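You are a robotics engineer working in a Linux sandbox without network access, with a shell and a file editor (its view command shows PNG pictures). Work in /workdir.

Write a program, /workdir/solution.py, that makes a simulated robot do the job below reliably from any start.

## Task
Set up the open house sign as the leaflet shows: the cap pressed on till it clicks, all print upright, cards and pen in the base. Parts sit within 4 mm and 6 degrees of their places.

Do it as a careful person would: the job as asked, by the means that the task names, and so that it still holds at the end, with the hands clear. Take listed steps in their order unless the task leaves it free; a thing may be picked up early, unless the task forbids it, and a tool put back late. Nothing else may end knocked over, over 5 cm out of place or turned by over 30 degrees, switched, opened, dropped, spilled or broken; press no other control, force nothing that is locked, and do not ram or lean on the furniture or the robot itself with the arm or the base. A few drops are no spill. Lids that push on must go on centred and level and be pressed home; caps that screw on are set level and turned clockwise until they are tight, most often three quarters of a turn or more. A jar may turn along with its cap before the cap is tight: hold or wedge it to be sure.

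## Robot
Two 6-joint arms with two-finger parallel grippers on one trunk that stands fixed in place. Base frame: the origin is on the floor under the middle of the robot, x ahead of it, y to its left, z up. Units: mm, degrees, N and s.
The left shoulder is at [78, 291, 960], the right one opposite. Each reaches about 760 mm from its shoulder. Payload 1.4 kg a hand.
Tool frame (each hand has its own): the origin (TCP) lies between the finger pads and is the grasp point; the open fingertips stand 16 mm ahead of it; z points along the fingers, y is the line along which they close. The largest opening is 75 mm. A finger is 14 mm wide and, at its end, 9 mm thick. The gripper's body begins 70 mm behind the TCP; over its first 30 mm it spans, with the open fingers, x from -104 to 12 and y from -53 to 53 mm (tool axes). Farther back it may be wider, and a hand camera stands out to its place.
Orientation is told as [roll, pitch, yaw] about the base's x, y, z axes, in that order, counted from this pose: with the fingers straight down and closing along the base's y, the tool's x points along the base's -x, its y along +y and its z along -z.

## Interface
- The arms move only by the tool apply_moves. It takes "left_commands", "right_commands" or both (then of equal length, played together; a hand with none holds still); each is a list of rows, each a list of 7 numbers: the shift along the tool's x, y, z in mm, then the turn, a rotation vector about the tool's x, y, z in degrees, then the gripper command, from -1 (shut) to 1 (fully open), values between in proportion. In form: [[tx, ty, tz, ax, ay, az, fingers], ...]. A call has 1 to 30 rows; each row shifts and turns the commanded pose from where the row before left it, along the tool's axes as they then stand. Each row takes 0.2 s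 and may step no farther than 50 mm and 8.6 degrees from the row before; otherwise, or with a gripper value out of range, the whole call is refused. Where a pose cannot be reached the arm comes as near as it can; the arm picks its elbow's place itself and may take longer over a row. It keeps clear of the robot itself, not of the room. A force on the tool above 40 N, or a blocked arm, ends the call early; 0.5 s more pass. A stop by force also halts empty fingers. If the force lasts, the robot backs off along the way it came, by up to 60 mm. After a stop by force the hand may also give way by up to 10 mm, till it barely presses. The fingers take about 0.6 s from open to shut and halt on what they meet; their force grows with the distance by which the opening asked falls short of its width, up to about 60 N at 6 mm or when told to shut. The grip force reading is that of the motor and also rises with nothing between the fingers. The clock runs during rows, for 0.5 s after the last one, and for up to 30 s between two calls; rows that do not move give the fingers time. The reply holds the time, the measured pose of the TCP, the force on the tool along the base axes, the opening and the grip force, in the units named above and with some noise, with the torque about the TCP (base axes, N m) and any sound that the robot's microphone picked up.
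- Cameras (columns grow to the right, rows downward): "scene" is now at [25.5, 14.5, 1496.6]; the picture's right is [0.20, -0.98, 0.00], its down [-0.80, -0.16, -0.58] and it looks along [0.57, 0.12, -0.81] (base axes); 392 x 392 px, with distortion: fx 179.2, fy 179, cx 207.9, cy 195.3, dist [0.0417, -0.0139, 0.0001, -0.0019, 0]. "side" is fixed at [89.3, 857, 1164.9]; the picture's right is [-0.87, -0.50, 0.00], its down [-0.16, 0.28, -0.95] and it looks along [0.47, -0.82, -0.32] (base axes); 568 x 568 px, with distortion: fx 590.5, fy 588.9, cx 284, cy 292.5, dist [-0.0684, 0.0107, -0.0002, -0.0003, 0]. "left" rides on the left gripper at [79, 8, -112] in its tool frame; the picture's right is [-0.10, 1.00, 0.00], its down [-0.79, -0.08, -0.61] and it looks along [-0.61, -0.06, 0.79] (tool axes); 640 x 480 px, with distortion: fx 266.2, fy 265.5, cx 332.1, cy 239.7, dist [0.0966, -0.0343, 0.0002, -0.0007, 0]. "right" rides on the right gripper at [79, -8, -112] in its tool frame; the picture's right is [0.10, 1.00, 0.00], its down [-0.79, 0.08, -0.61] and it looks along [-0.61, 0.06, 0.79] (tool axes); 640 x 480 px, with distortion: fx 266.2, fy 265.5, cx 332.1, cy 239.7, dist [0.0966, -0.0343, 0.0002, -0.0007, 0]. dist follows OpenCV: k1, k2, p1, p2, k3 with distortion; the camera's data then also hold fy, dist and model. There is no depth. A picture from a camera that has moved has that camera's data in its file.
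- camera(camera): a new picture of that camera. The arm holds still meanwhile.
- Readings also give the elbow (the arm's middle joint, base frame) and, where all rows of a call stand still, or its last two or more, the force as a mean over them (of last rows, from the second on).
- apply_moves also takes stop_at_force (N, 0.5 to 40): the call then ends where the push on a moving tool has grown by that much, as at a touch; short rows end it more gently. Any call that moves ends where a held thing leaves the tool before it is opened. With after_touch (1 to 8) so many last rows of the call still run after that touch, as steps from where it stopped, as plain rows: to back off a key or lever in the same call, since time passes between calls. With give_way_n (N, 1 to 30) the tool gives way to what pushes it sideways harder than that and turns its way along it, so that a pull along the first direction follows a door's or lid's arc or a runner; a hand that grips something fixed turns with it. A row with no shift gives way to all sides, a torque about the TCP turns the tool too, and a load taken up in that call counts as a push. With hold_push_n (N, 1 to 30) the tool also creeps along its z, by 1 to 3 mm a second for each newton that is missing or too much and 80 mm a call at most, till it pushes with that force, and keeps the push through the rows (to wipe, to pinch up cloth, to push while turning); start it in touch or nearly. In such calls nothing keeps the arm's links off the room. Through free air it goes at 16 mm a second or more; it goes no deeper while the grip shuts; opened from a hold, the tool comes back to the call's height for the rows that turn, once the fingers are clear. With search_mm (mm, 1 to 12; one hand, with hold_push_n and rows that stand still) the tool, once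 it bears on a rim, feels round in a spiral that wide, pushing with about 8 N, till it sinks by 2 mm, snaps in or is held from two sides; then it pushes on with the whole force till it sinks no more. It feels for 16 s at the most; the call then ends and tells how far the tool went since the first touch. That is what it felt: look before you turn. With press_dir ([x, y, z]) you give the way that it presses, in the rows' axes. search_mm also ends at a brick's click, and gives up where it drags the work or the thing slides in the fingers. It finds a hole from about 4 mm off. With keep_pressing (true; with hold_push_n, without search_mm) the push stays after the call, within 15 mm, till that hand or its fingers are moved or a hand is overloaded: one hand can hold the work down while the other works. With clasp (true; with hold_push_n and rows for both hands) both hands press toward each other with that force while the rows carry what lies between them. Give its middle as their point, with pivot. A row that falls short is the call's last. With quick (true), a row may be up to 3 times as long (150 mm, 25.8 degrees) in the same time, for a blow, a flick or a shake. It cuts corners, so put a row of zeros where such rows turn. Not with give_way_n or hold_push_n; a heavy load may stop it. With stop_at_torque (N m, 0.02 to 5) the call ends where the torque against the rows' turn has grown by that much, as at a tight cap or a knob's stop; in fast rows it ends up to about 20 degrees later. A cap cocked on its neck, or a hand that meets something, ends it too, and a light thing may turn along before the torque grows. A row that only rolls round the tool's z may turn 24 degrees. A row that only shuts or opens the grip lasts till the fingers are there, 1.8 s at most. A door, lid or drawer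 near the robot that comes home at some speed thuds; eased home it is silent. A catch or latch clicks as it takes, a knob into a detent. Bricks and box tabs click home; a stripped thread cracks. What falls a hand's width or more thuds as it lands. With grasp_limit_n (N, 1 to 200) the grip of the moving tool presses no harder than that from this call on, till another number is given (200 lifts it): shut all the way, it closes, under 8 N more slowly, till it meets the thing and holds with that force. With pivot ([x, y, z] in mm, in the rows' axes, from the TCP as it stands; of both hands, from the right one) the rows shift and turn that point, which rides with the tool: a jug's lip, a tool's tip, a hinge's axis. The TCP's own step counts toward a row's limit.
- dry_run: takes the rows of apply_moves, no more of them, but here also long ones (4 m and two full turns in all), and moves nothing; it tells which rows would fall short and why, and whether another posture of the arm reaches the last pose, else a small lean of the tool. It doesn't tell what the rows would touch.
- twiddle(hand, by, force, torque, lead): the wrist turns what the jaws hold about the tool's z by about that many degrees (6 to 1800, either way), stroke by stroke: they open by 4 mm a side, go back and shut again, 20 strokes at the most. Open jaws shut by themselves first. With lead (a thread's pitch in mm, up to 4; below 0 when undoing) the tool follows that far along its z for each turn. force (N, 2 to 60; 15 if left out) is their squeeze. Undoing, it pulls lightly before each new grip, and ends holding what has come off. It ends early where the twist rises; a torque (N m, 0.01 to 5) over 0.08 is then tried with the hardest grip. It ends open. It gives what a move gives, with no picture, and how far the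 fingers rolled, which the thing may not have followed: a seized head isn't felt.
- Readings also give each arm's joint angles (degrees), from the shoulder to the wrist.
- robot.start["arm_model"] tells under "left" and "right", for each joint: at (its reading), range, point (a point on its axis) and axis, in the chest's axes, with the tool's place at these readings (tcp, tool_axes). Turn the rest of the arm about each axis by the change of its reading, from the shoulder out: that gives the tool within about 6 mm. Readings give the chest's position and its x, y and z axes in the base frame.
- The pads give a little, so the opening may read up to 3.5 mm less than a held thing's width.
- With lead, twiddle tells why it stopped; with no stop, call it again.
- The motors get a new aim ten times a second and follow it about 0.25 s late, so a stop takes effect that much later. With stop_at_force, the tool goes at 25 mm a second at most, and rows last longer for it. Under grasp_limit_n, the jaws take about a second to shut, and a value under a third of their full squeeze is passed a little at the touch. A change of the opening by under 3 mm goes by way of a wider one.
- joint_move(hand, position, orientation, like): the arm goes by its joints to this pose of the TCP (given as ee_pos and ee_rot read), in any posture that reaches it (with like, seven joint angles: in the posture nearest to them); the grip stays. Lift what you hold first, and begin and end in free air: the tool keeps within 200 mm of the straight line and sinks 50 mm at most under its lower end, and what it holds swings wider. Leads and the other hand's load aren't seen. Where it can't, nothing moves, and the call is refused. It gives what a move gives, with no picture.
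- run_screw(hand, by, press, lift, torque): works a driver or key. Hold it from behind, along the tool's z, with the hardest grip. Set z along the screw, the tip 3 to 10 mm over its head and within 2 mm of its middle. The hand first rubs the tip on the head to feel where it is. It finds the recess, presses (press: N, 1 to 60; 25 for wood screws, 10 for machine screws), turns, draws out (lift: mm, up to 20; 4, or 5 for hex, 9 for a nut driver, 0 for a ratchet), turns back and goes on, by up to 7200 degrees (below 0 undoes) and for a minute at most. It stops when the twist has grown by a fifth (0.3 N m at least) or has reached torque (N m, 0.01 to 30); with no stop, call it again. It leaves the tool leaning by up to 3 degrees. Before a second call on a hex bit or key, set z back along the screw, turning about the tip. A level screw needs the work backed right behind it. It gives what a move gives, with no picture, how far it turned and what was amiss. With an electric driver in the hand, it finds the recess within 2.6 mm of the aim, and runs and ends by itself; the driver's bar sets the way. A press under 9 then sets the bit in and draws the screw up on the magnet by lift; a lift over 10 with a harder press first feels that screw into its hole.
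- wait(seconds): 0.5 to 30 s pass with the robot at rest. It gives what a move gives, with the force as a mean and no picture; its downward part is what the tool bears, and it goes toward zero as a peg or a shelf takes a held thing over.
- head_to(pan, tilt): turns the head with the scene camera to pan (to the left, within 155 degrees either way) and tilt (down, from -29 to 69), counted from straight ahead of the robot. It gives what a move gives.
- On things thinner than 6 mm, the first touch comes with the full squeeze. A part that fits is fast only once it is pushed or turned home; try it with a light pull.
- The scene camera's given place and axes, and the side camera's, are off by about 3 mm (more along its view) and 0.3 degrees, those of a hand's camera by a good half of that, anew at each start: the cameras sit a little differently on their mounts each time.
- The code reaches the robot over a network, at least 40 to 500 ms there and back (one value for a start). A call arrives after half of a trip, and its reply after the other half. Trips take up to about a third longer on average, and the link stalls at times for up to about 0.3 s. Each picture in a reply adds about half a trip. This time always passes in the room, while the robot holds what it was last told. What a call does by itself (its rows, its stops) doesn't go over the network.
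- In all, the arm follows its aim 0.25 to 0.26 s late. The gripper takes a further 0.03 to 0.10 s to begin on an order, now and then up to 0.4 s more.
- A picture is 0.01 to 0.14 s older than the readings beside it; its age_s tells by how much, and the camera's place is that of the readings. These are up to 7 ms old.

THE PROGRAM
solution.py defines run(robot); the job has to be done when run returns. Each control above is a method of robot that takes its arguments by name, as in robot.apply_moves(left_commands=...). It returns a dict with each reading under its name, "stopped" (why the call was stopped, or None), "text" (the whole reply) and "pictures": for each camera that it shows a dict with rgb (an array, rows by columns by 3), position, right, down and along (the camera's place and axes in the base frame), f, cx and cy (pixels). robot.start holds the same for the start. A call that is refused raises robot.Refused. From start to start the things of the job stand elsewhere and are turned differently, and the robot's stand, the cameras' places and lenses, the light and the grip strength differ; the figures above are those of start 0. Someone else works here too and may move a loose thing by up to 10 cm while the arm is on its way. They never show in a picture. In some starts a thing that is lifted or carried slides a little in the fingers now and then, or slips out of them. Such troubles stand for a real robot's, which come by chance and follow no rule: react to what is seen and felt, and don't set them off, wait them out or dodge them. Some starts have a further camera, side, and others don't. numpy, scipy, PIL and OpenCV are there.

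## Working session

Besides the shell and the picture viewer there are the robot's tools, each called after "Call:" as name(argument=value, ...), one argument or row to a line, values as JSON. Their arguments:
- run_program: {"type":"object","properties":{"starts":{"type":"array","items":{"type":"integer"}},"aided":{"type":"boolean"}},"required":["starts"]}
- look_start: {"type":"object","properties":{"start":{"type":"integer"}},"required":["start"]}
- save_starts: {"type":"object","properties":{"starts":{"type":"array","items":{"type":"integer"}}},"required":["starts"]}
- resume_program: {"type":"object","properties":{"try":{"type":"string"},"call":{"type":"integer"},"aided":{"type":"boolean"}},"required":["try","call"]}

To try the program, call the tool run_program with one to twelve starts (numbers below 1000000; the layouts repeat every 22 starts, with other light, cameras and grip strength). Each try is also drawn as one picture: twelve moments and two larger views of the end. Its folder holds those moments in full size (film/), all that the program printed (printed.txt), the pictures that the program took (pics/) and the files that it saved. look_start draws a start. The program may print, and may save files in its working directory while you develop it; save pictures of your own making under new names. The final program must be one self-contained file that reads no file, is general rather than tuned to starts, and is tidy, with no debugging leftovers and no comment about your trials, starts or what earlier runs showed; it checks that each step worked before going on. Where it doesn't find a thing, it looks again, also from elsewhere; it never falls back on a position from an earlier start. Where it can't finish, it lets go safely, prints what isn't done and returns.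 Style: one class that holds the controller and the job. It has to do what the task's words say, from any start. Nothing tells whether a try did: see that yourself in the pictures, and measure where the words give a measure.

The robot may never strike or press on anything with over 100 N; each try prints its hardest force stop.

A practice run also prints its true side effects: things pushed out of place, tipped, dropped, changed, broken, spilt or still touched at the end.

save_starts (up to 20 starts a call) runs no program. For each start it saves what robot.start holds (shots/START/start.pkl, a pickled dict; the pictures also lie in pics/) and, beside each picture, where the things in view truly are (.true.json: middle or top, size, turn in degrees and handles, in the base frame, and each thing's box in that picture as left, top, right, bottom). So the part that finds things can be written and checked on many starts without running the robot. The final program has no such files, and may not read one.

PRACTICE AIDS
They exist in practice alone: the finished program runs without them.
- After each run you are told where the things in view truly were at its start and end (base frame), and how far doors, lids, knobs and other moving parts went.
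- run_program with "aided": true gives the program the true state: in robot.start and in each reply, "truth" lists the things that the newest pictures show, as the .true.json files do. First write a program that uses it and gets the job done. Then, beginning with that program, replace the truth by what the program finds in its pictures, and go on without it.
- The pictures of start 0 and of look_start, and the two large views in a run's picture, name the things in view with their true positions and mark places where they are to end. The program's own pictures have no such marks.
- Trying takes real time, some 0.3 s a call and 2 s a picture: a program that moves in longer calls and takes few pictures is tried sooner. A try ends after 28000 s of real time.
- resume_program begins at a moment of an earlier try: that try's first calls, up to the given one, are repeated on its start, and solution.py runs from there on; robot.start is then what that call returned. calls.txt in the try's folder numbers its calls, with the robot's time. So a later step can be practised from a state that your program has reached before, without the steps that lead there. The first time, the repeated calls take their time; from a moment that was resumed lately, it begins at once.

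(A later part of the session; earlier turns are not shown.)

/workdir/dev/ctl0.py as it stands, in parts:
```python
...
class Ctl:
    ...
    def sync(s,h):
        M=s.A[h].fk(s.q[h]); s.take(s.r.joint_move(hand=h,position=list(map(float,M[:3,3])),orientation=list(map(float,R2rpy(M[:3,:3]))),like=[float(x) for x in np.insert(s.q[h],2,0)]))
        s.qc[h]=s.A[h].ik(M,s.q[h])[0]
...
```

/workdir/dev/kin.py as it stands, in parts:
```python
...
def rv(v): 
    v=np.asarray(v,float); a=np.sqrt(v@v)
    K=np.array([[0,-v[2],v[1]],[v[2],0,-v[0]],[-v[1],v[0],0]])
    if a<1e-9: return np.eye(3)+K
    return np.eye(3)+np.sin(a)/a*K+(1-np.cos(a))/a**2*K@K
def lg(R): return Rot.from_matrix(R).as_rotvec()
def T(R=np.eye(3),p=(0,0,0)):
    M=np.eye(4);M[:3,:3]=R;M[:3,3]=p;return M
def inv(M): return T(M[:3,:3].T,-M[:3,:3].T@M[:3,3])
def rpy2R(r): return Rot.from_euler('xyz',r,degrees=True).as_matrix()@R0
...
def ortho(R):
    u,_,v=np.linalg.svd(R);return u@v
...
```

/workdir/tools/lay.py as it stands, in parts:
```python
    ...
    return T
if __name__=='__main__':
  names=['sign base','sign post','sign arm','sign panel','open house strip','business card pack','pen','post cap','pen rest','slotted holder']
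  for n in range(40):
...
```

View /workdir/view/a.png

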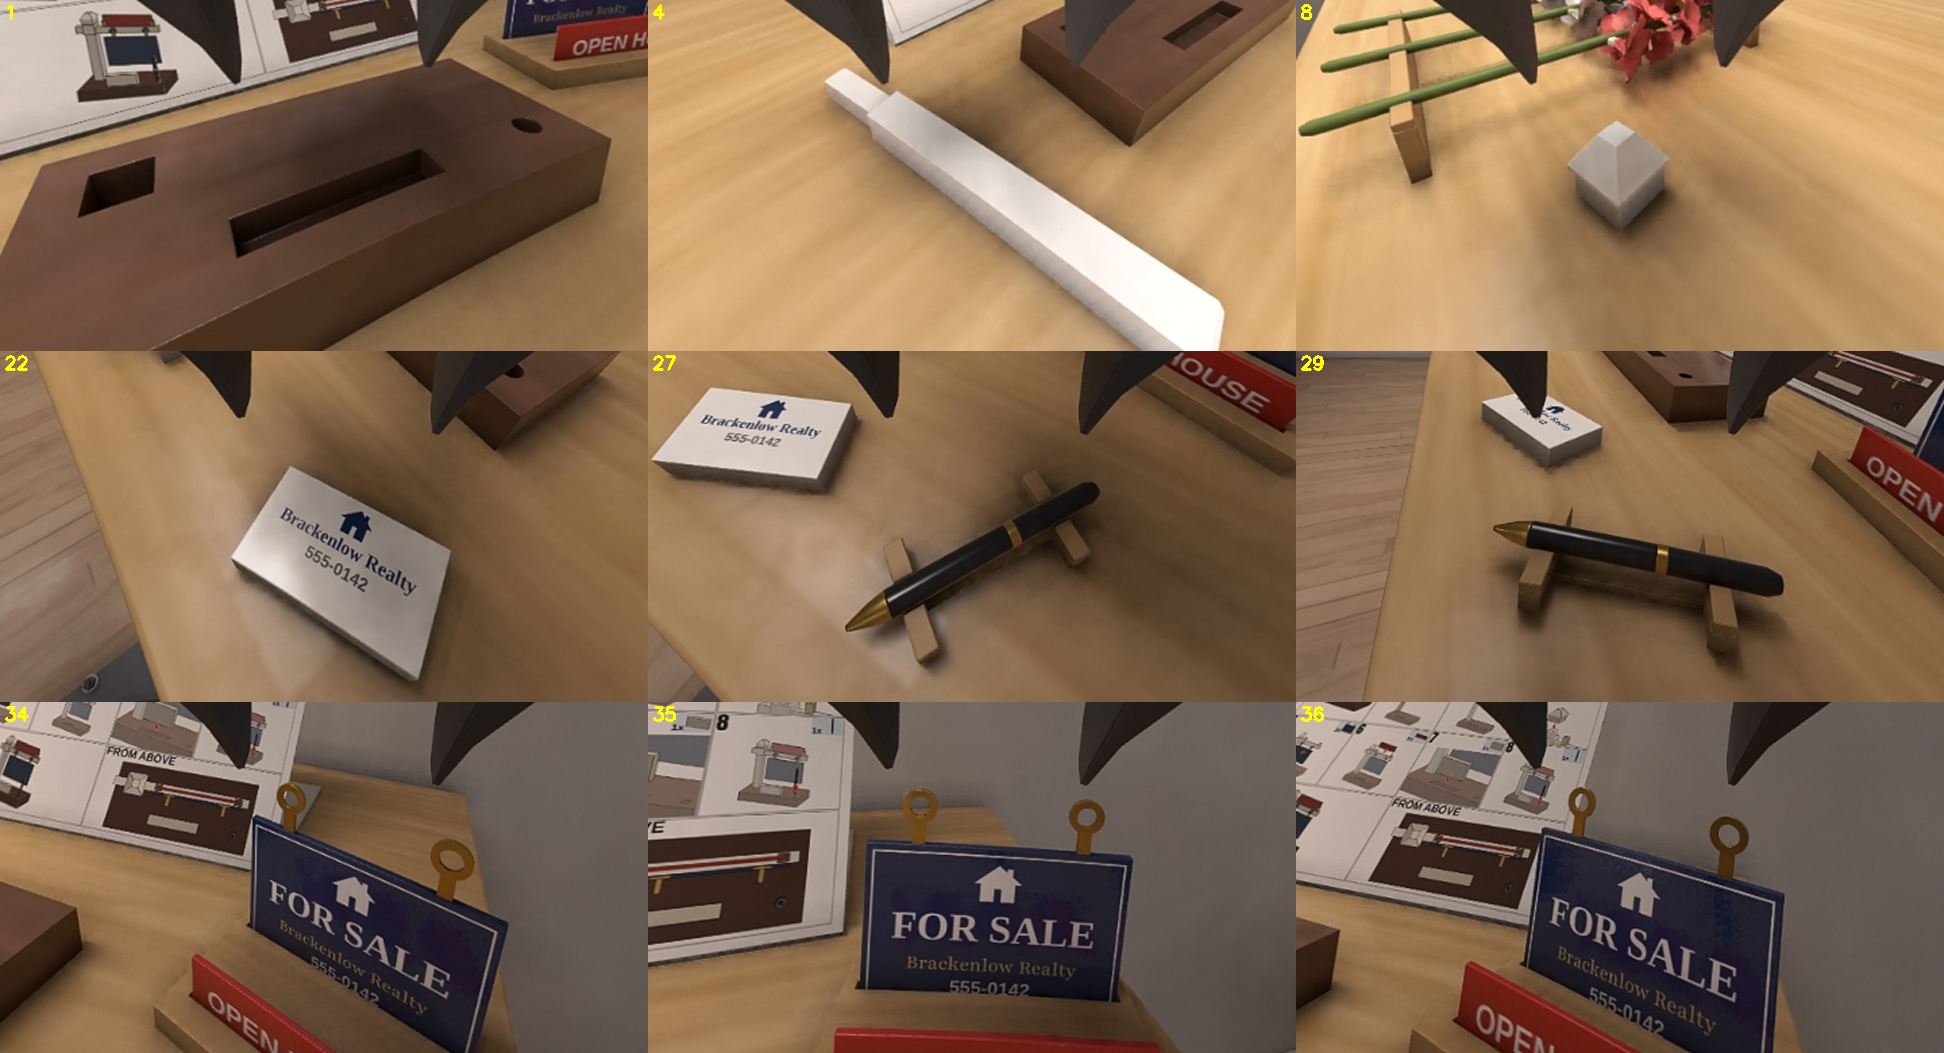

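```bash
cd /workdir; cat > dev/vis0.py <<'E'
from kin import *
import cv2
from types import SimpleNamespace as NS
def unit(v): v=np.asarray(v,float); return v/np.maximum(np.linalg.norm(v,axis=-1,keepdims=True),1e-12)
def rect(x0,x1,y0,y1,z): return np.array([[x0,y0,z],[x1,y0,z],[x1,y1,z],[x0,y1,z]],float)
def sq(w,z): return rect(-w/2,w/2,-w/2,w/2,z)
# segment row: a(3) b(3) n1(3) n2(3) ra rb
def seg(a,b,n1=(0,0,0),n2=None,ra=0,rb=None): return np.r_[a,b,n1,n1 if n2 is None else n2,ra,ra if rb is None else rb]
def prism(lo,hi,draw='bts'):
    c=(lo.mean(0)+hi.mean(0))/2
    F=[lo,hi]+[np.array([lo[i],lo[(i+1)%4],hi[(i+1)%4],hi[i]]) for i in range(4)]
    N=[unit(np.cross(f[2]-f[0],f[3]-f[1])) for f in F]; N=[n*np.sign(n@(f.mean(0)-c)) for n,f in zip(N,F)]
    S=[]
    for i in range(4):
        if 'b' in draw: S.append(seg(lo[i],lo[(i+1)%4],N[0],N[2+i]))
        if 't' in draw: S.append(seg(hi[i],hi[(i+1)%4],N[1],N[2+i]))
        if 's' in draw: S.append(seg(lo[i],hi[i],N[2+i],N[2+(i-1)%4]))
    return S,[np.array([np.r_[n,n@f.mean(0)] for n,f in zip(N,F)])]
def box(x0,x1,y0,y1,z0,z1,draw='bts'): return prism(rect(x0,x1,y0,y1,z0),rect(x0,x1,y0,y1,z1),draw)
def loop(P,n): return [seg(a,b,n) for a,b in zip(P,np.roll(P,-1,0))],[]
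def circ(c,r,u,v,k=16): 
    a=np.arange(k)*2*np.pi/k; return np.asarray(c,float)+r*1.013*(np.outer(np.cos(a),u)+np.outer(np.sin(a),v))
def rod(a,b,ra,rb=None):
    rb=ra if rb is None else rb
    return [seg(a,b,ra=ra,rb=rb),seg(a,b,ra=-ra,rb=-rb)],[]
def part(*L): return NS(seg=np.array([s for l in L for s in l[0]]),solid=np.array([s for l in L for s in l[1]]).reshape(-1,6,4))
X,Y,Z=np.eye(3)
G0=dict(sx=-95,sy=22,sw=27,cx=10,cy=-27,cl=92,cw=18,px=105,py=-30,pr=6.5,bl=250,bw=110,bh=38,
  pw=26,ps=205,tw=20,fc=4,fw=22,pl=255,
  sl=32,sh=36,hw=21,a0=-36,a1=209,aw=14,ah=26,k0=33,k1=45,k2=189,k3=201,kw=12,kh=46,g0=60,g1=160,gz=12,gy=27,gt=15,gr=2.5,
  cb=30,c1=16,c2=36,c3=10,ch=36,
  nw=160,nh=105,nt=5,rx=50,rz=127,ro=11,ri=6.5,rt=2,
  tl=150,tt=4,th=42, dl=89,dt=16,dh=51, er=6,e1=19,e2=128,hl=180,hb=90,hh=18)
def models(g):
    g=NS(**g); M={}
    M['base']=part(box(-g.bl/2,g.bl/2,-g.bw/2,g.bw/2,0,g.bh),loop(sq(g.sw,g.bh)+[g.sx,g.sy,0],Z),loop(rect(-g.cl/2,g.cl/2,-g.cw/2,g.cw/2,g.bh)+[g.cx,g.cy,0],Z),loop(circ([g.px,g.py,g.bh],g.pr,X,Y,12),Z))
    M['post']=part(prism(sq(g.fw,0),sq(g.pw,g.fc),'b'),prism(sq(g.pw,g.fc),sq(g.pw,g.ps)),prism(sq(g.tw,g.ps),sq(g.tw,g.pl),'ts'))
    w=g.aw/2;k=g.kw/2
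    M['arm']=part(prism(sq(g.sl,0),sq(g.sl,g.sh)),loop(sq(g.hw,g.sh),Z),box(g.a0,g.a1,-w,w,0,g.ah),box(g.k0,g.k1,-k,k,g.ah,g.kh,'st'),box(g.k2,g.k3,-k,k,g.ah,g.kh,'st'),
        *[rod([x,-w-1,g.gz],[x,-g.gy,g.gt],g.gr) for x in (g.g0,g.g1)])
    M['cap']=part(prism(sq(g.cb,0),sq(g.cb,g.c1),'bs'),prism(sq(g.c2,g.c1),sq(g.c3,g.ch)))
    M['panel']=part(box(-g.nw/2,g.nw/2,-g.nt/2,g.nt/2,0,g.nh),*[loop(circ([x,0,g.rz],r,X,Z,12),0*Y) for x in(-g.rx,g.rx) for r in (g.ro,g.ri)])
    M['strip']=part(box(-g.tl/2,g.tl/2,-g.tt/2,g.tt/2,0,g.th))
    M['cards']=part(box(-g.dl/2,g.dl/2,-g.dt/2,g.dt/2,0,g.dh))
    M['pen']=part(rod([0,0,0],[0,0,g.e1],1,g.er),rod([0,0,g.e1],[0,0,g.e2],g.er))
    M['holder']=part(box(-g.hl/2,g.hl/2,-g.hb/2,g.hb/2,0,g.hh))
    return M
def Rz(d): return rv(Z*np.radians(d))
def Rx(d): return rv(X*np.radians(d))
def Ry(d): return rv(Y*np.radians(d))
def from_truth(tr):
    O={}
    for t in tr:
        n=t['name'];c=np.array(t['centre']);R=Rz(t['yaw'])
        if t['tilt']>45: R=R@Rx(-90)
        k={'sign base':('base',[0,0,19]),'sign post':('post',[0,0,127.5]),'sign arm':('arm',[86.5,-6,23]),'post cap':('cap',[0,0,18]),'sign panel':('panel',[0,0,69]),'open house strip':('strip',[0,0,21]),'business card pack':('cards',[0,0,25.5]),'pen':('pen',[0,0,67]),'slotted holder':('holder',[0,0,9])}.get(n)
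        if k: O[k[0]]=T(R,c-R@np.array(k[1]))
    return O
def campose(p): return T(ortho(np.array([p['right'],p['down'],p['along']]).T),p['position'])
def project(p,C,P):
    Q=(P-C[:3,3])@C[:3,:3]; z=np.maximum(Q[...,2],1); x=Q[...,0]/z; y=Q[...,1]/z
    k1,k2,p1,p2,_=p['dist']; r2=x*x+y*y; rr=np.minimum(r2,2.6); s=1+k1*rr+k2*rr*rr
    return np.stack([p['f']*(x*s+2*p1*x*y+p2*(r2+2*x*x))+p['cx'],p['fy']*(y*s+p1*(r2+2*y*y)+2*p2*x*y)+p['cy']],-1)
def rays(p,C,uv):
    K=np.array([[p['f'],0,p['cx']],[0,p['fy'],p['cy']],[0,0,1]])
    n=cv2.undistortPoints(np.asarray(uv,float).reshape(-1,1,2),K,np.array(p['dist']))[:,0]
    return np.c_[n,np.ones(len(n))]@C[:3,:3].T
def place(solid,M):
    n=solid[...,:3]@M[:3,:3].T; return np.concatenate([n,(solid[...,3]+n@M[:3,3])[...,None]],-1)
def hidden(eye,P,solids,eps=0.4):
    den=np.einsum('mfk,nk->nmf',solids[...,:3],P-eye); num=(solids[...,3]-eps-solids[...,:3]@eye)[None]
    t=num/np.where(np.abs(den)<1e-9,1e-9,den)
    t0=np.where(den<0,t,0).max(2); t1=np.where(den>=0,t,1).min(2)
    return (np.maximum(t0,0)<np.minimum(t1,1)).any(1)
def hand_solids(w):
    L=[box(-110,16,-62,62,-200,-68)]
    for s in(-1,1):
        y=lambda a,b: sorted((s*(w/2+a),s*(w/2+b)))
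        L.append(prism(rect(-100,14,*y(-1.5,34),-72),rect(-24,11,*y(-1.5,15),-12)))
        L.append(prism(rect(-24,11,*y(-1.5,15),-13),rect(-6,9,*y(-1.5,5),18)))
    return part(*L).solid
def points(sg,idx,fr,M,eye):
    s=sg[idx]; R=M[:3,:3]; a=s[:,:3]@R.T+M[:3,3]; b=s[:,3:6]@R.T+M[:3,3]
    side=unit(np.cross(b-a,(a+b)/2-eye)); a=a+side*s[:,12:13]; b=b+side*s[:,13:14]
    return a+(b-a)*fr[:,None],unit(b-a)
def samples(m,M,p,C,solids,step=5):
    eye=C[:3,3]; R=M[:3,:3]; sg=m.seg
    mid=(sg[:,:3]+sg[:,3:6])/2@R.T+M[:3,3]
    n=np.clip(np.round(np.linalg.norm(sg[:,3:6]-sg[:,:3],axis=1)*p['f']/np.linalg.norm(mid-eye,axis=1)/step),1,40).astype(int)
    idx=np.repeat(np.arange(len(sg)),n); fr=np.concatenate([(np.arange(k)+.7)/(k+.4) for k in n])
    P,t=points(sg,idx,fr,M,eye); v=unit(eye-P)
    f1=(sg[idx,6:9]@R.T*v).sum(1); f2=(sg[idx,9:12]@R.T*v).sum(1)
    u=project(p,C,P); d=project(p,C,P+t*.5)-u; h,w=p['rgb'].shape[:2]
    ok=((np.maximum(f1,f2)>0.08)|((f1==0)&(f2==0)))&((P-eye)@C[:3,2]>30)&(u>4).all(1)&(u<[w-5,h-5]).all(1)&(np.abs((t*v).sum(1))<.95)
    ok[ok]&=~hidden(eye,P[ok],solids)
    d=unit(d)
    return NS(idx=idx[ok],fr=fr[ok],P=P[ok],u=u[ok],n=np.c_[-d[:,1],d[:,0]][ok])
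REF=np.array([450.,0,800])
def twistjac(p,C,P):
    u=project(p,C,P); D=np.stack([(project(p,C,P+e*.1)-u)/.1 for e in np.eye(3)],-1)
    return np.concatenate([D,np.cross((P-REF)[:,None],D)],-1)
def nudge(M,d):
    R=rv(d[3:]); return T(R@M[:3,:3],R@(M[:3,3]-REF)+REF+d[:3])
def prep(p):
    im=p['rgb'].astype(np.float32); im=cv2.GaussianBlur(im,(0,0),.7)
    l=np.log(im+25); f=np.dstack([l.mean(2),(l[...,0]-l[...,2])*1.0,(l[...,0]+l[...,2])/2*1.0-l[...,1]])
    p['feat']=f
    gx=cv2.Sobel(f,-1,1,0)/8; gy=cv2.Sobel(f,-1,0,1)/8
    xx=(gx*gx).sum(2);yy=(gy*gy).sum(2);xy=(gx*gy).sum(2)
    ang=.5*np.arctan2(2*xy,xx-yy); mag=np.sqrt((xx+yy+np.hypot(xx-yy,2*xy))/2)
    e=cv2.Canny((mag*np.cos(ang)*1000).astype(np.int16),(mag*np.sin(ang)*1000).astype(np.int16),22,40,L2gradient=True)>0
    p['edge']=e
    p['dt']=np.stack([cv2.distanceTransform((~(e&(np.abs(np.sin(ang-k*np.pi/8))<.36))).astype(np.uint8),cv2.DIST_L2,3) for k in range(8)])
def search(p,u,n,J,rng,rounds=7,N=1500):
    h,w=p['dt'].shape[1:]; k=np.round(np.arctan2(n[:,1],n[:,0])/(np.pi/8)).astype(int)%8
    s=rng.permutation(len(u))[:250]; u,J,k=u[s],J[s],k[s]
    dim=J.shape[2]; Jf=J.reshape(-1,dim); spread=np.sqrt((Jf**2).sum(1).mean()); D=rng.normal(size=(N*3,dim)); D[0]=0
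    Hh=Jf.T@Jf/len(Jf)
    for sg in np.geomspace(max(spread/3,2),1.5,rounds):
        q=np.rint(u+(D@Jf.T).reshape(len(D),-1,2)).astype(int)
        d=p['dt'][k,np.clip(q[...,1],0,h-1),np.clip(q[...,0],0,w-1)]
        sc=(1/(1+(d/sg)**2)).mean(1)-.006*(D**2).sum(1)
        best=D[np.argsort(-sc)[:30]]
        L=np.linalg.cholesky(np.linalg.inv(Hh/(sg*.5)**2+np.eye(dim)*4))
        D=np.vstack([best,best[rng.integers(0,30,N)]+rng.normal(size=(N,dim))@L.T])
    return best[0],sc.max()
def measure(p,u,n,reach):
    s=np.arange(-reach-1,reach+1.01,.5); t=np.c_[n[:,1],-n[:,0]]
    prof=0
    for o in(-1.6,0,1.6):
        q=(u[:,None]+n[:,None]*s[None,:,None]+t[:,None]*o).astype(np.float32)
        prof=prof+cv2.remap(p['feat'],q[...,0],q[...,1],cv2.INTER_CUBIC,borderMode=cv2.BORDER_REPLICATE)/3
    g=np.linalg.norm(prof[:,2:]-prof[:,:-2],axis=2); s=s[1:-1]
    a,b,c=g[:,:-2],g[:,1:-1],g[:,2:]; s=s[1:-1]
    sc=((b>=a)&(b>c)&(b>.015))*b/(b+.05)*np.exp(-(s/reach)**2*1.2)
    i=sc.argmax(1); r=np.arange(len(u)); a,b,c=a[r,i],b[r,i],c[r,i]
    return s[i]+.25*(a-c)/np.minimum(a-2*b+c,-1e-9),np.where(sc[r,i]>0,b/(b+.03),0)
E
cat > tools/ba.py <<'E'
import sys;sys.path.insert(0,'dev')
from vis0 import *
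import pickle,os
np.set_printoptions(precision=2,suppress=True,linewidth=200)
run=sys.argv[1]
S,sh=pickle.load(open(f'runs/{run}/log.pkl','rb'))[:2]
O=from_truth(S['truth']); g=dict(G0)
if os.path.exists('geo.pkl'): g.update(pickle.load(open('geo.pkl','rb')))
M=models(g); rng=np.random.default_rng(0)
def solids(s):
    L=[place(M[k].solid,O[k]) for k in O]
    if s['cam'] in('left','right'): L.append(place(hand_solids(s['read'][s['cam']+'_gripper_width']),s['C']@s['X']))
    return np.concatenate(L)
def allsamp(s):
    so=solids(s); return {k:samples(M[k],O[k],s['pic'],s['C'],so) for k in O}
def draw(s):
    im=cv2.resize(s['pic']['rgb'][...,::-1],None,fx=2,fy=2,interpolation=cv2.INTER_CUBIC)
    for k,a in allsamp(s).items():
        for u in a.u: cv2.circle(im,tuple(np.rint((u*2+.5)*8).astype(int)),8,(0,255,0),-1,cv2.LINE_AA,3)
    return im
for i,s in enumerate(sh):
    p=s['pic']; prep(p); s['C0']=campose(p); s['C']=s['C0'].copy(); h=s['cam']
    if h in('left','right'): s['X']=inv(s['C0'])@T(rpy2R(s['read'][h+'_ee_rot']),s['read'][h+'_ee_pos'])
    for it,(sp,sr) in enumerate(((8,2.5),(3,1))):
        A=allsamp(s); P=np.vstack([a.P for a in A.values()]);u=np.vstack([a.u for a in A.values()]);n=np.vstack([a.n for a in A.values()])
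        J=-twistjac(p,s['C'],P); c=s['C'][:3,3]-REF
        B=np.eye(6); B[:3,3:]=np.cross(c,np.eye(3)).T; B=B@np.diag([sp]*3+[np.radians(sr)]*3)
        d,sc=search(p,u,n,J@B,rng); s['C']=nudge(s['C'],B@d)
    s['sc']=sc
pickle.dump([(s['C'],s['sc']) for s in sh],open(f'runs/{run}/init.pkl','wb'))
for i,s in enumerate(sh):
    D=inv(s['C0'])@s['C']; print(i,s['cam'],round(s['sc'],2),s['C'][:3,3]-s['C0'][:3,3],np.degrees(lg(s['C'][:3,:3]@s['C0'][:3,:3].T)))
t=[cv2.resize(draw(sh[i])[:600][::-1,::-1],None,fx=.6,fy=.6,interpolation=cv2.INTER_AREA) for i in (1,4,8,16,27,35)]
cv2.imwrite('view/a.png',np.vstack([np.hstack(t[i:i+2]) for i in(0,2,4)]))
E
time python3 tools/ba.py 007_start10
```

```text
0 left 0.64 [-0.18  1.46  0.76] [-0.05  2.12  1.1 ]
1 left 0.68 [-4.31  1.65 -1.75] [0.27 2.14 1.25]
2 left 0.69 [-4.13  6.01  0.02] [-0.01  2.42  1.62]
3 left 0.74 [-1.5   2.44 -1.63] [-0.03  2.1   1.18]
4 left 0.81 [-5.68  0.78  1.46] [-0.99  1.13  1.84]
5 left 0.78 [0.42 1.91 2.58] [-1.73  0.96  1.24]
6 left 0.76 [ 0.31 -5.5   2.19] [-1.   -0.26  2.4 ]
7 left 0.73 [-0.06  0.55  1.13] [-3.64 -0.86  0.9 ]
8 left 0.76 [ -2.08  -5.72 -11.7 ] [ 0.45 -1.2   0.13]
9 left 0.77 [ 2.46 -3.13 -4.65] [-3.34  0.42  0.58]
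10 left 0.73 [-4.09 -8.89 -2.1 ] [-2.39  0.41  1.81]
11 left 0.71 [3.75 0.18 1.36] [-1.42  1.24  1.65]
12 left 0.64 [-2.68  4.73  5.26] [-0.78  2.    1.53]
13 left 0.63 [5.31 3.43 4.96] [-2.07  1.86  0.74]
14 left 0.68 [9.31 0.44 9.39] [-2.18  3.07  0.87]
15 left 0.67 [3.84 2.3  9.38] [-2.45  3.26  0.99]
16 left 0.63 [0.53 3.15 1.33] [-2.03  2.21  0.02]
17 left 0.68 [-0.69 -1.26 -2.34] [-2.06  1.53  0.95]
18 left 0.73 [ 8.66 -6.5   5.34] [0.   1.39 0.98]
19 left 0.7 [-2.54  7.81 -0.36] [-0.66  1.69  1.54]
20 right 0.84 [-0.74  7.04 -1.87] [ 0.89 -1.98  2.28]
21 right 0.77 [-7.33  5.43 -5.05] [ 0.24 -3.    1.93]
22 right 0.83 [-2.62  5.66 -4.74] [ 0.26 -2.77  1.61]
23 right 0.67 [-2.43  4.95 -2.35] [ 1.08 -2.74  1.68]
24 right 0.77 [-2.8   6.61  2.07] [-0.05 -3.62  1.39]
25 right 0.76 [-1.58  5.62 -4.3 ] [-0.13 -2.58  2.15]
26 right 0.79 [-5.51  3.19 -3.63] [-0.65 -2.86  2.09]
27 right 0.79 [-4.28  3.2  -5.05] [-0.38 -3.31  1.49]
28 right 0.74 [-0.91  2.19  3.15] [ 0.08 -2.49  1.99]
29 right 0.78 [-2.26  2.65  2.04] [-1.   -3.71  1.47]
30 right 0.79 [-3.3   3.55 -0.78] [-0.84 -3.49  0.77]
31 right 0.78 [-4.18  3.58 -1.77] [-0.7  -3.14  0.87]
32 right 0.73 [-4.7   5.48  3.22] [ 0.21 -3.26  1.55]
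33 right 0.75 [-6.99  2.16  1.18] [-0.19 -2.46  2.3 ]
34 right 0.76 [-5.72  5.05 -0.27] [-1.39 -3.23  1.1 ]
35 right 0.75 [-3.91  1.71  3.01] [-0.98 -2.05  0.81]
36 right 0.79 [-4.75  1.38 -1.29] [-1.38 -3.85  0.68]
37 right 0.71 [-3.58 10.13 -1.1 ] [-0.46 -3.26  0.97]
38 right 0.73 [-5.03 10.85  4.35] [-1.02 -3.52  0.41]
39 scene 0.75 [ 0.99  3.28 -1.64] [-0.05  0.19  0.07]
40 side 0.67 [-0.62  4.83 -1.4 ] [-0.15  0.04 -0.23]
real	0m16.482s
user	0m26.012s
sys	0m4.364s
```

View /workdir/view/a.png

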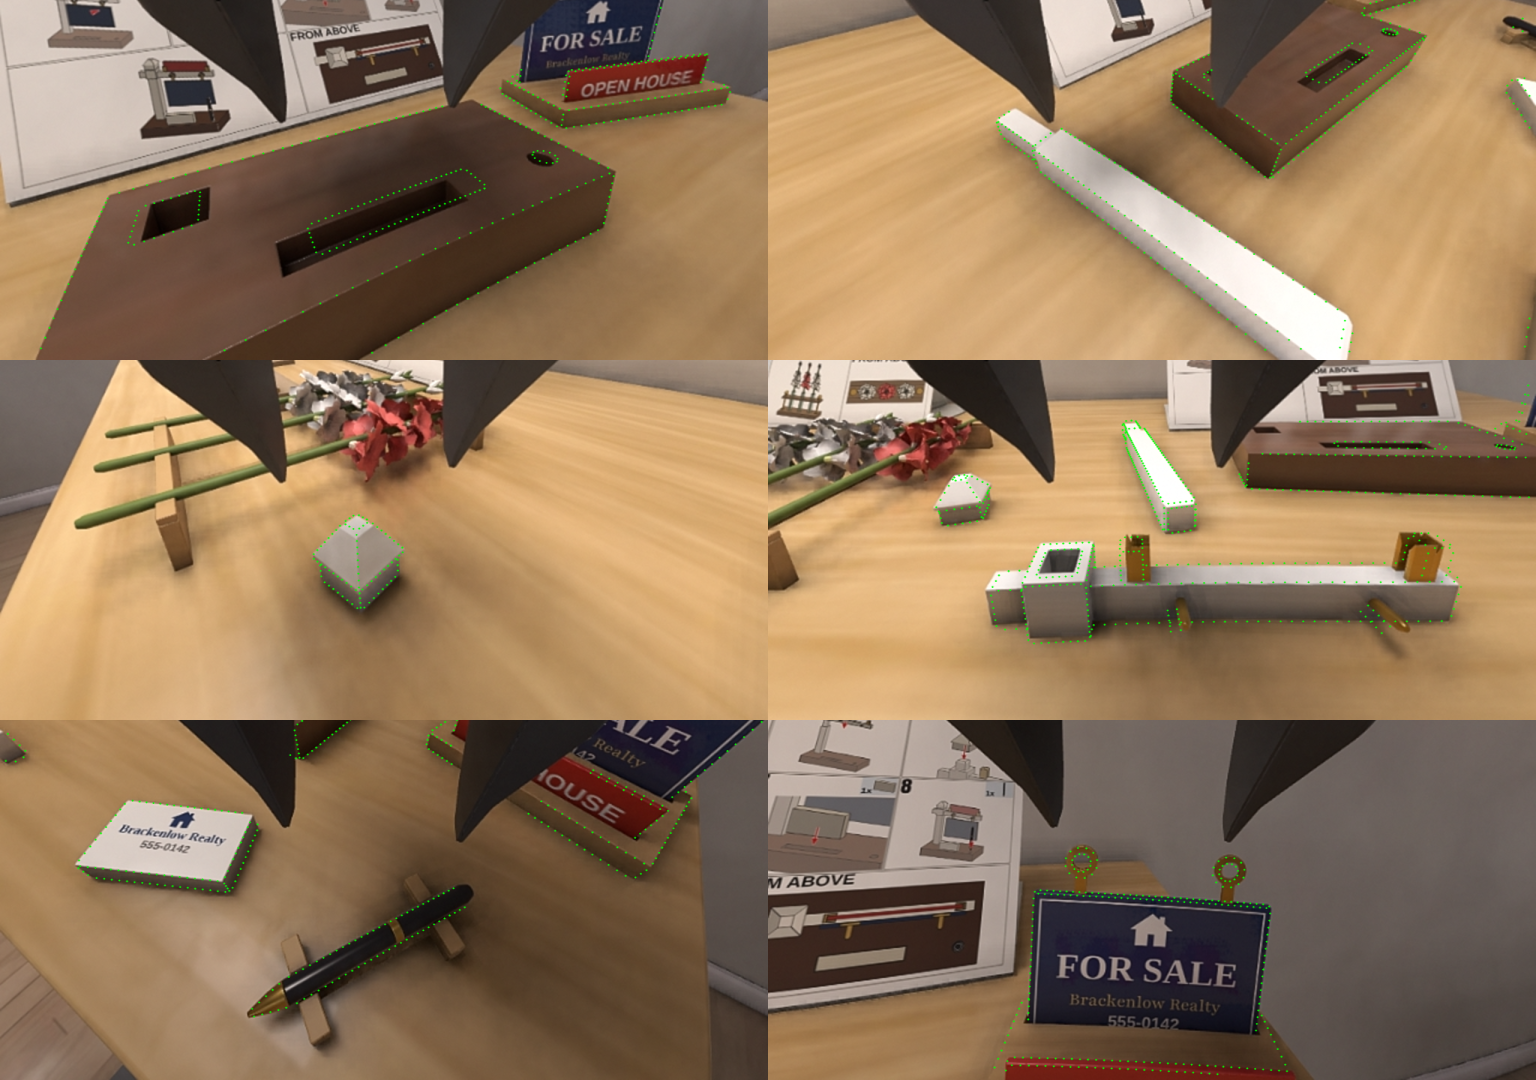

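```bash
cd /workdir; cat > tools/ba2.py <<'E'
import sys;sys.path.insert(0,'dev')
from vis0 import *
import pickle,os
np.set_printoptions(precision=2,suppress=True,linewidth=200)
run=sys.argv[1]
S,sh=pickle.load(open(f'runs/{run}/log.pkl','rb'))[:2]
O=from_truth(S['truth']); O0=dict(O); g=dict(G0); g.update(cx=0,cy=-31,sx=-92,sy=20,px=102,ah=23,g0=63,g1=163,k0=35,k1=47,kh=46,gz=10,gt=13,gy=28)
if os.path.exists('geo.pkl'): g.update(pickle.load(open('geo.pkl','rb')))
M=models(g)
for s,(C,sc) in zip(sh,pickle.load(open(f'runs/{run}/init.pkl','rb'))):
    p=s['pic']; prep(p); del p['dt']; s['C0']=campose(p); s['C']=C; h=s['cam']
    if h in('left','right'): s['X']=inv(s['C0'])@T(rpy2R(s['read'][h+'_ee_rot']),s['read'][h+'_ee_pos'])
def allsamp(s):
    L=[place(M[k].solid,O[k]) for k in O]
    if s['cam'] in('left','right'): L.append(place(hand_solids(s['read'][s['cam']+'_gripper_width']),s['C']@s['X']))
    so=np.concatenate(L); return {k:samples(M[k],O[k],s['pic'],s['C'],so,4) for k in O}
def draw(s):
    im=cv2.resize(s['pic']['rgb'][...,::-1],None,fx=3,fy=3,interpolation=cv2.INTER_CUBIC)
    for k,a in allsamp(s).items():
        for u in a.u: cv2.circle(im,tuple(np.rint((u*3+1)*8).astype(int)),8,(0,255,0),-1,cv2.LINE_AA,3)
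    return im
gk=list(g); ok=list(O); nC=len(sh); n=6*nC+6*len(ok)+len(gk)
fixed=dict(bl=.02,bw=.3,bh=.3)
for it,reach in enumerate((5,5,4,4,3,3,2,2,2,2)):
    dM=[]
    for k in gk: dM.append(models({**g,k:g[k]+.05}))
    dep={o:[j for j in range(len(gk)) if np.abs(dM[j][o].seg[:,[0,1,2,3,4,5,12,13]]-M[o].seg[:,[0,1,2,3,4,5,12,13]]).max()>1e-6] for o in ok}
    Hh=np.zeros((n,n));b=np.zeros(n);res={o:[] for o in ok}
    for i,s in enumerate(sh):
        p=s['pic'];C=s['C']
        for o,a in allsamp(s).items():
            if len(a.u)<3: continue
            r,w=measure(p,a.u,a.n,reach); w=w/(1+(r/(reach/4))**2)/.5**2
            J=np.einsum('nk,nkj->nj',a.n,twistjac(p,C,a.P))
            Jg=[((project(p,C,points(dM[j][o].seg,a.idx,a.fr,O[o],C[:3,3])[0])-a.u)*a.n).sum(1)/.05 for j in dep[o]]
            JJ=np.c_[-J,J,np.array(Jg).T]; ix=np.r_[6*i:6*i+6,6*(nC+ok.index(o))+np.arange(6),6*(nC+len(ok))+np.array(dep[o])]
            Hh[np.ix_(ix,ix)]+=JJ.T@(JJ*w[:,None]); b[ix]+=JJ.T@(w*r); res[o]+=list(r[w>0])
        Hh[6*i:6*i+6,6*i:6*i+6]+=np.diag([1/10**2]*3+[1/.05**2]*3)
    for j,o in enumerate(ok):
        c=O[o][:3,3]-REF; B=np.eye(6); B[:3,3:]=-np.cross(c,np.eye(3)).T
        e=np.r_[O0[o][:3,3]-O[o][:3,3],lg(O0[o][:3,:3]@O[o][:3,:3].T)]
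        sd=np.array([.6,.6,.05,1e-4,1e-4,.01])
        if o in('panel','strip'): sd=np.array([2,2,.1,.05,.05,.02])
        if o=='pen': sd=np.array([1,1,1,.02,.02,.02])
        if o=='arm': sd[:2]=3; sd[2]=.5; sd[3:5]=.02
        W=np.diag(1/sd**2); k=6*(nC+j); Hh[k:k+6,k:k+6]+=B.T@W@B; b[k:k+6]+=B.T@W@e
    for j,k in enumerate(gk):
        q=6*(nC+len(ok))+j; sd=fixed.get(k,3 if k!='a0' else 3); Hh[q,q]+=1/sd**2
        if k in fixed: b[q]+=(G0[k]-g[k])/sd**2
    d=np.linalg.solve(Hh,b)
    for i,s in enumerate(sh): s['C']=nudge(s['C'],d[6*i:6*i+6])
    for j,o in enumerate(ok): O[o]=nudge(O[o],d[6*(nC+j):6*(nC+j)+6])
    for j,k in enumerate(gk): g[k]+=d[6*(nC+len(ok))+j]
    M=models(g)
print({o:round(float(np.median(np.abs(r))),2) for o,r in res.items()})
print({k:round(float(v),1) for k,v in g.items()})
for o in ok: print(o,O[o][:3,3]-O0[o][:3,3],np.degrees(lg(O[o][:3,:3]@O0[o][:3,:3].T)))
pickle.dump(g,open('geo.pkl','wb')); pickle.dump(([s['C'] for s in sh],O),open(f'runs/{run}/ba.pkl','wb'))
if len(sys.argv)>2:
  t=[draw(sh[int(i)])[:750,400:1700][::-1,::-1] for i in sys.argv[2:]]
  W=np.vstack([np.hstack(t[i:i+2]) for i in range(0,len(t),2)]); cv2.imwrite('view/a.png',cv2.resize(W,None,fx=.7,fy=.7,interpolation=cv2.INTER_AREA))
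E
time python3 tools/ba2.py 007_start10 1 13 16 17
```

```text
{'base': 0.12, 'post': 0.2, 'arm': 0.2, 'panel': 0.27, 'strip': 0.22, 'cards': 0.12, 'pen': 0.22, 'cap': 0.2, 'holder': 0.13}
{'sx': -90.2, 'sy': 22.3, 'sw': 26.0, 'cx': -4.6, 'cy': -29.7, 'cl': 90.0, 'cw': 17.2, 'px': 100.1, 'py': -29.8, 'pr': 6.5, 'bl': 250.0, 'bw': 109.4, 'bh': 37.1, 'pw': 26.0, 'ps': 200.9, 'tw': 18.1, 'fc': -0.0, 'fw': 22.0, 'pl': 253.9, 'sl': 32.0, 'sh': 34.3, 'hw': 18.3, 'a0': -40.0, 'a1': 205.0, 'aw': 14.1, 'ah': 23.0, 'k0': 36.8, 'k1': 49.2, 'k2': 186.2, 'k3': 193.9, 'kw': 10.8, 'kh': 44.9, 'g0': 63.9, 'g1': 162.1, 'gz': 9.6, 'gy': 27.7, 'gt': 14.5, 'gr': 1.5, 'cb': 31.7, 'c1': 18.8, 'c2': 36.7, 'c3': 13.5, 'ch': 36.0, 'nw': 160.3, 'nh': 104.5, 'nt': 0.3, 'rx': 50.2, 'rz': 126.9, 'ro': 10.5, 'ri': 6.0, 'rt': 2.0, 'tl': 149.0, 'tt': 3.6, 'th': 41.5, 'dl': 89.1, 'dt': 15.4, 'dh': 51.0, 'er': 5.4, 'e1': 15.0, 'e2': 128.0, 'hl': 179.8, 'hb': 89.6, 'hh': 17.0}
base [0.47 0.36 0.17] [-0.    0.   -0.22]
post [ 0.22 -0.76 -0.1 ] [-0.    0.    0.41]
arm [ 0.03 -2.8   0.52] [ 0.07 -0.14 -0.25]
panel [-1.04 -0.17  0.  ] [0.11 0.42 0.17]
strip [ 1.32 -0.73  0.  ] [-0.55 -2.39  0.36]
cards [-0.46 -0.   -0.08] [-0.    0.   -0.19]
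pen [-0.57  0.22 -0.1 ] [-0.07  0.2   0.42]
cap [-0.18  0.9   0.03] [0.   0.   0.32]
holder [ 0.11 -0.38 -0.04] [-0.    0.    0.27]
real	0m20.648s
user	0m18.868s
sys	0m2.094s
```

View /workdir/view/a.png

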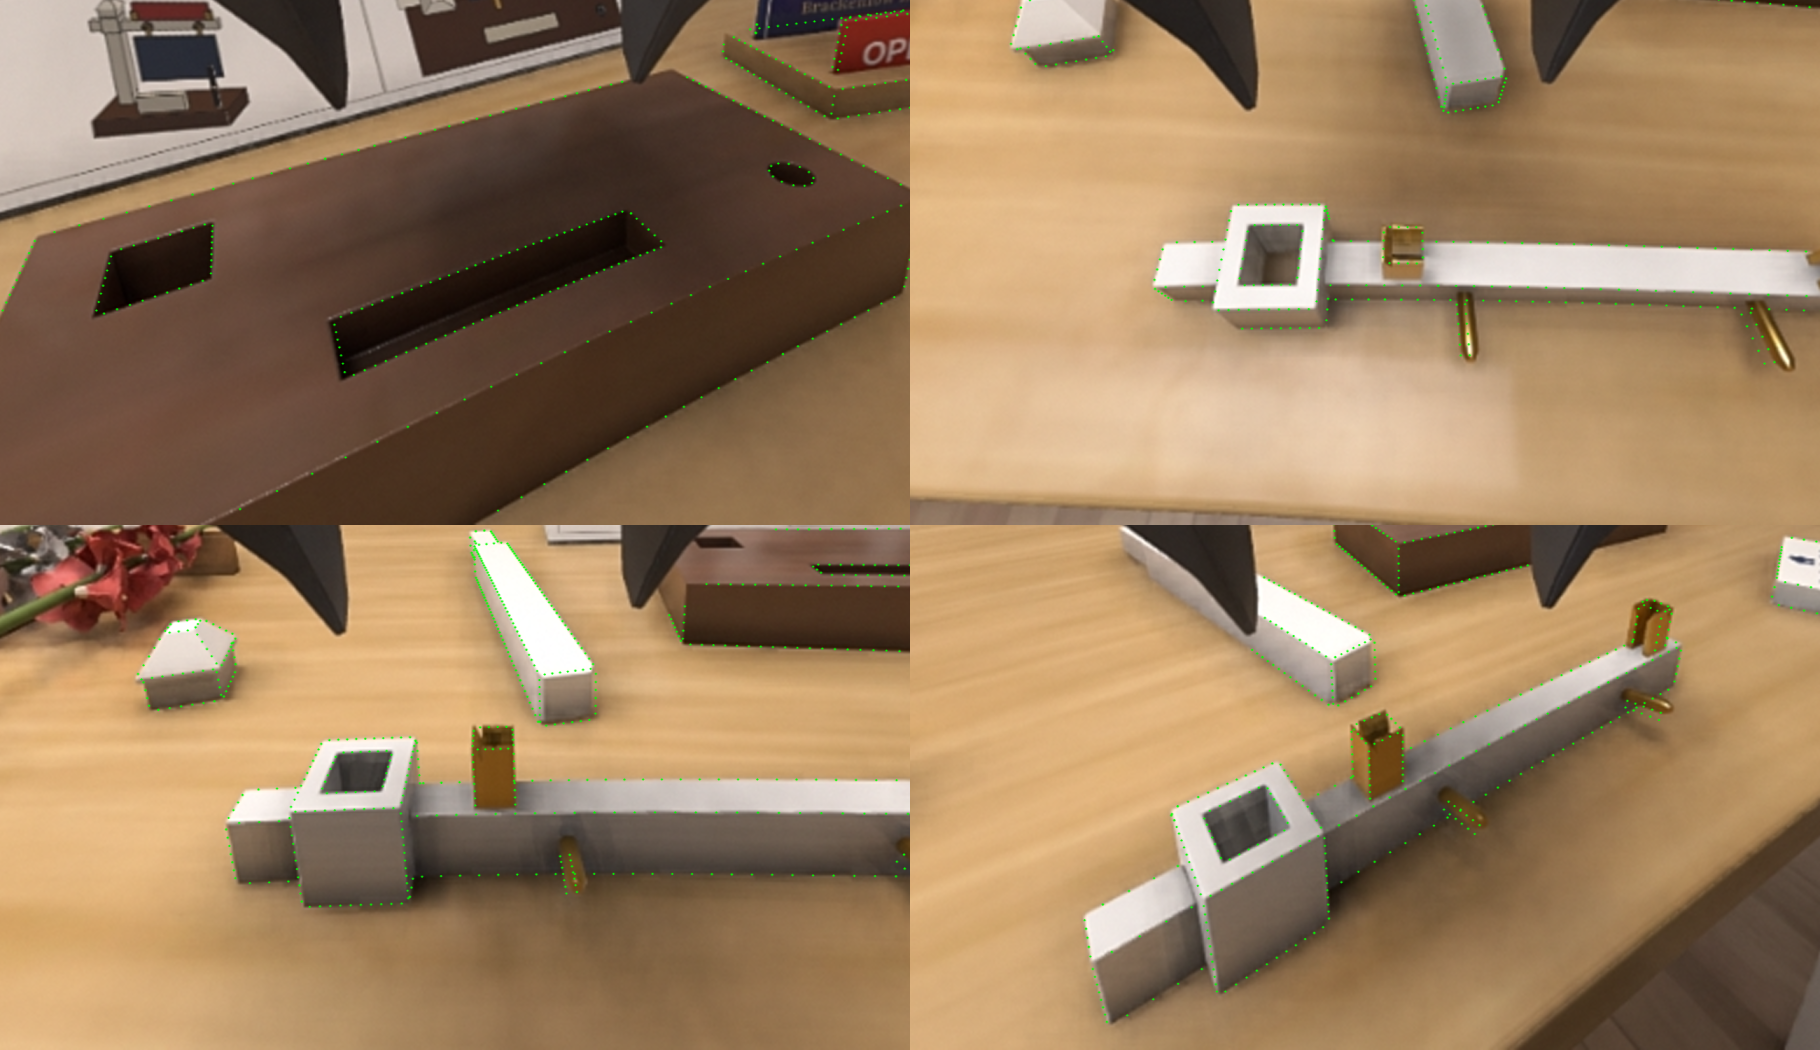

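```bash
cd /workdir; python3 - <<'E'
import re
s=open('dev/vis0.py').read()
s=s.replace("    p['feat']=f\n","    import os; p['feat']=(cv2.GaussianBlur((p['rgb'].astype(np.float32)/255)**float(os.environ.get('GAM',1)),(0,0),.6)); p['gam']=float(os.environ.get('GAM',1))\n")
s=s.replace("    g=np.linalg.norm(prof[:,2:]-prof[:,:-2],axis=2); s=s[1:-1]\n","    d=prof[:,2:]-prof[:,:-2]; d=d-d.mean(2,keepdims=True)*.4; g=np.linalg.norm(d,axis=2)/(prof.mean((1,2))[:,None]+.1**p['gam'])/p['gam']; s=s[1:-1]\n")
open('dev/vis0.py','w').write(s)
import pickle
g=pickle.load(open('geo.pkl','rb')); g.update(g0=65,g1=165,gr=2.5,gz=10,gt=13,k2=182,k3=194,fc=4,fw=22,nt=5,c3=10,e1=17,pl=255,cb=32,c2=36,c1=18)
pickle.dump(g,open('geo0.pkl','wb'))
E
for G in 1 2.2; do cp geo0.pkl geo.pkl; GAM=$G python3 tools/ba2.py 007_start10 | head -2; done
```

```text
{'base': 0.1, 'post': 0.11, 'arm': 0.15, 'panel': 0.24, 'strip': 0.22, 'cards': 0.1, 'pen': 0.21, 'cap': 0.16, 'holder': 0.11}
{'sx': -90.1, 'sy': 22.1, 'sw': 26.6, 'cx': -5.0, 'cy': -29.8, 'cl': 91.3, 'cw': 17.5, 'px': 100.2, 'py': -29.9, 'pr': 6.8, 'bl': 250.0, 'bw': 109.5, 'bh': 37.4, 'pw': 25.9, 'ps': 200.7, 'tw': 17.8, 'fc': -0.1, 'fw': 22.0, 'pl': 253.6, 'sl': 31.8, 'sh': 34.5, 'hw': 18.7, 'a0': -39.9, 'a1': 205.0, 'aw': 13.7, 'ah': 23.3, 'k0': 36.6, 'k1': 49.4, 'k2': 181.2, 'k3': 193.9, 'kw': 10.9, 'kh': 45.6, 'g0': 64.9, 'g1': 160.8, 'gz': 10.2, 'gy': 27.5, 'gt': 14.7, 'gr': 2.2, 'cb': 31.6, 'c1': 18.9, 'c2': 36.3, 'c3': 13.2, 'ch': 36.0, 'nw': 160.0, 'nh': 104.7, 'nt': 2.5, 'rx': 50.1, 'rz': 127.4, 'ro': 10.9, 'ri': 5.7, 'rt': 2.0, 'tl': 149.4, 'tt': 3.6, 'th': 41.7, 'dl': 88.6, 'dt': 15.6, 'dh': 50.6, 'er': 5.6, 'e1': 15.1, 'e2': 128.0, 'hl': 179.8, 'hb': 89.5, 'hh': 17.2}
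{'base': 0.09, 'post': 0.12, 'arm': 0.16, 'panel': 0.29, 'strip': 0.31, 'cards': 0.1, 'pen': 0.26, 'cap': 0.17, 'holder': 0.12}
{'sx': -90.1, 'sy': 22.0, 'sw': 26.9, 'cx': -5.0, 'cy': -29.8, 'cl': 91.6, 'cw': 17.7, 'px': 100.1, 'py': -29.9, 'pr': 7.0, 'bl': 250.0, 'bw': 109.6, 'bh': 37.6, 'pw': 25.8, 'ps': 200.1, 'tw': 17.6, 'fc': -0.3, 'fw': 22.5, 'pl': 253.2, 'sl': 31.7, 'sh': 34.6, 'hw': 18.9, 'a0': -39.7, 'a1': 205.0, 'aw': 13.5, 'ah': 23.5, 'k0': 36.5, 'k1': 49.5, 'k2': 181.1, 'k3': 193.8, 'kw': 11.0, 'kh': 45.8, 'g0': 64.8, 'g1': 161.2, 'gz': 11.0, 'gy': 27.6, 'gt': 14.4, 'gr': 2.2, 'cb': 31.5, 'c1': 19.0, 'c2': 36.0, 'c3': 13.1, 'ch': 36.0, 'nw': 160.9, 'nh': 105.0, 'nt': 1.1, 'rx': 50.2, 'rz': 127.4, 'ro': 11.0, 'ri': 5.6, 'rt': 2.0, 'tl': 149.7, 'tt': 3.6, 'th': 41.7, 'dl': 88.4, 'dt': 15.8, 'dh': 50.4, 'er': 5.7, 'e1': 15.7, 'e2': 127.9, 'hl': 179.7, 'hb': 89.4, 'hh': 17.3}
```

```bash
cd /workdir; cat > tools/rect.py <<'E'
import sys;sys.path.insert(0,'dev')
from vis0 import *
import pickle
def rectify(p,C,M,o,u,v,ur,vr,sc=8,gain=1):
    U,V=np.meshgrid(np.arange(ur[0],ur[1],1/sc),np.arange(vr[1],vr[0],-1/sc))
    P=np.array(o)+U[...,None]*np.array(u)+V[...,None]*np.array(v); q=project(p,C,P@M[:3,:3].T+M[:3,3]).astype(np.float32)
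    im=cv2.remap(p['rgb'][...,::-1].copy(),q[...,0],q[...,1],cv2.INTER_CUBIC); im=np.clip(im*float(gain),0,255).astype(np.uint8)
    for a in range(int(np.ceil(ur[0]/5))*5,int(ur[1]),5):
        for b in range(int(np.ceil(vr[0]/5))*5,int(vr[1]),5): cv2.circle(im,(int((a-ur[0])*sc),int((vr[1]-b)*sc)),1,(0,255,0),-1)
        if a%10==0: cv2.putText(im,str(a),(int((a-ur[0])*sc)-8,12),0,.4,(255,0,0),1)
    for b in range(int(np.ceil(vr[0]/10))*10,int(vr[1]),10): cv2.putText(im,str(b),(0,int((vr[1]-b)*sc)+4),0,.4,(255,0,0),1)
    return im
def grid(t,cols):
    h=max(x.shape[0] for x in t);w=max(x.shape[1] for x in t); t=[cv2.copyMakeBorder(x,0,h-x.shape[0]+2,0,w-x.shape[1]+2,0) for x in t]
    while len(t)%cols: t.append(t[0]*0)
    return np.vstack([np.hstack(t[i:i+cols]) for i in range(0,len(t),cols)])
if __name__=='__main__':
  S,sh=pickle.load(open('runs/007_start10/log.pkl','rb'));Cs,O=pickle.load(open('runs/007_start10/ba.pkl','rb'))
  f=lambda i,k,*a,**kw: rectify(sh[i]['pic'],Cs[i],O[k],*a,**kw)
  t=[f(i,'arm',[0,0,46],X,Y,(22,62),(-20,20)) for i in (13,18,15)]+[f(19,'arm',[0,0,46],X,Y,(168,208),(-20,20)),f(16,'arm',[0,0,46],X,Y,(168,208),(-20,20))]
  t+=[f(i,'arm',[65,0,0],Y,Z,(-35,5),(-5,35)) for i in (15,17)]+[f(i,'arm',[165,0,0],Y,Z,(-35,5),(-5,35)) for i in (16,13)]+[f(13,'arm',[0,0,14],X,Y,(45,85),(-35,5))]
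  t+=[f(i,'post',[0,-13,0],X,Z,(-20,20),(-10,30)) for i in (18,)]+[f(i,'post',[0,0,0],X,-Y,(-20,20),(-20,20)) for i in (16,)]+[f(4,'post',[0,-9,0],X,Z,(-20,20),(225,265)),f(5,'post',[0,-9,0],X,Z,(-20,20),(225,265))]
  t+=[f(10,'cap',[0,0,36],X,Y,(-20,20),(-20,20))]
  t+=[f(27,'pen',[0,0,0],Z,X,(-5,35),(-20,20)),f(27,'pen',[0,0,0],Z,X,(65,105),(-20,20)),f(27,'pen',[0,0,0],Z,X,(100,140),(-20,20)),f(35,'panel',[0,0,0],X,Z,(30,70),(100,140)),f(35,'panel',[0,-2.5,0],X,Z,(50,90),(80,120))]
  cv2.imwrite('view/a.png',grid(t,5))
E
python3 tools/rect.py
```

```text
(no output)
```

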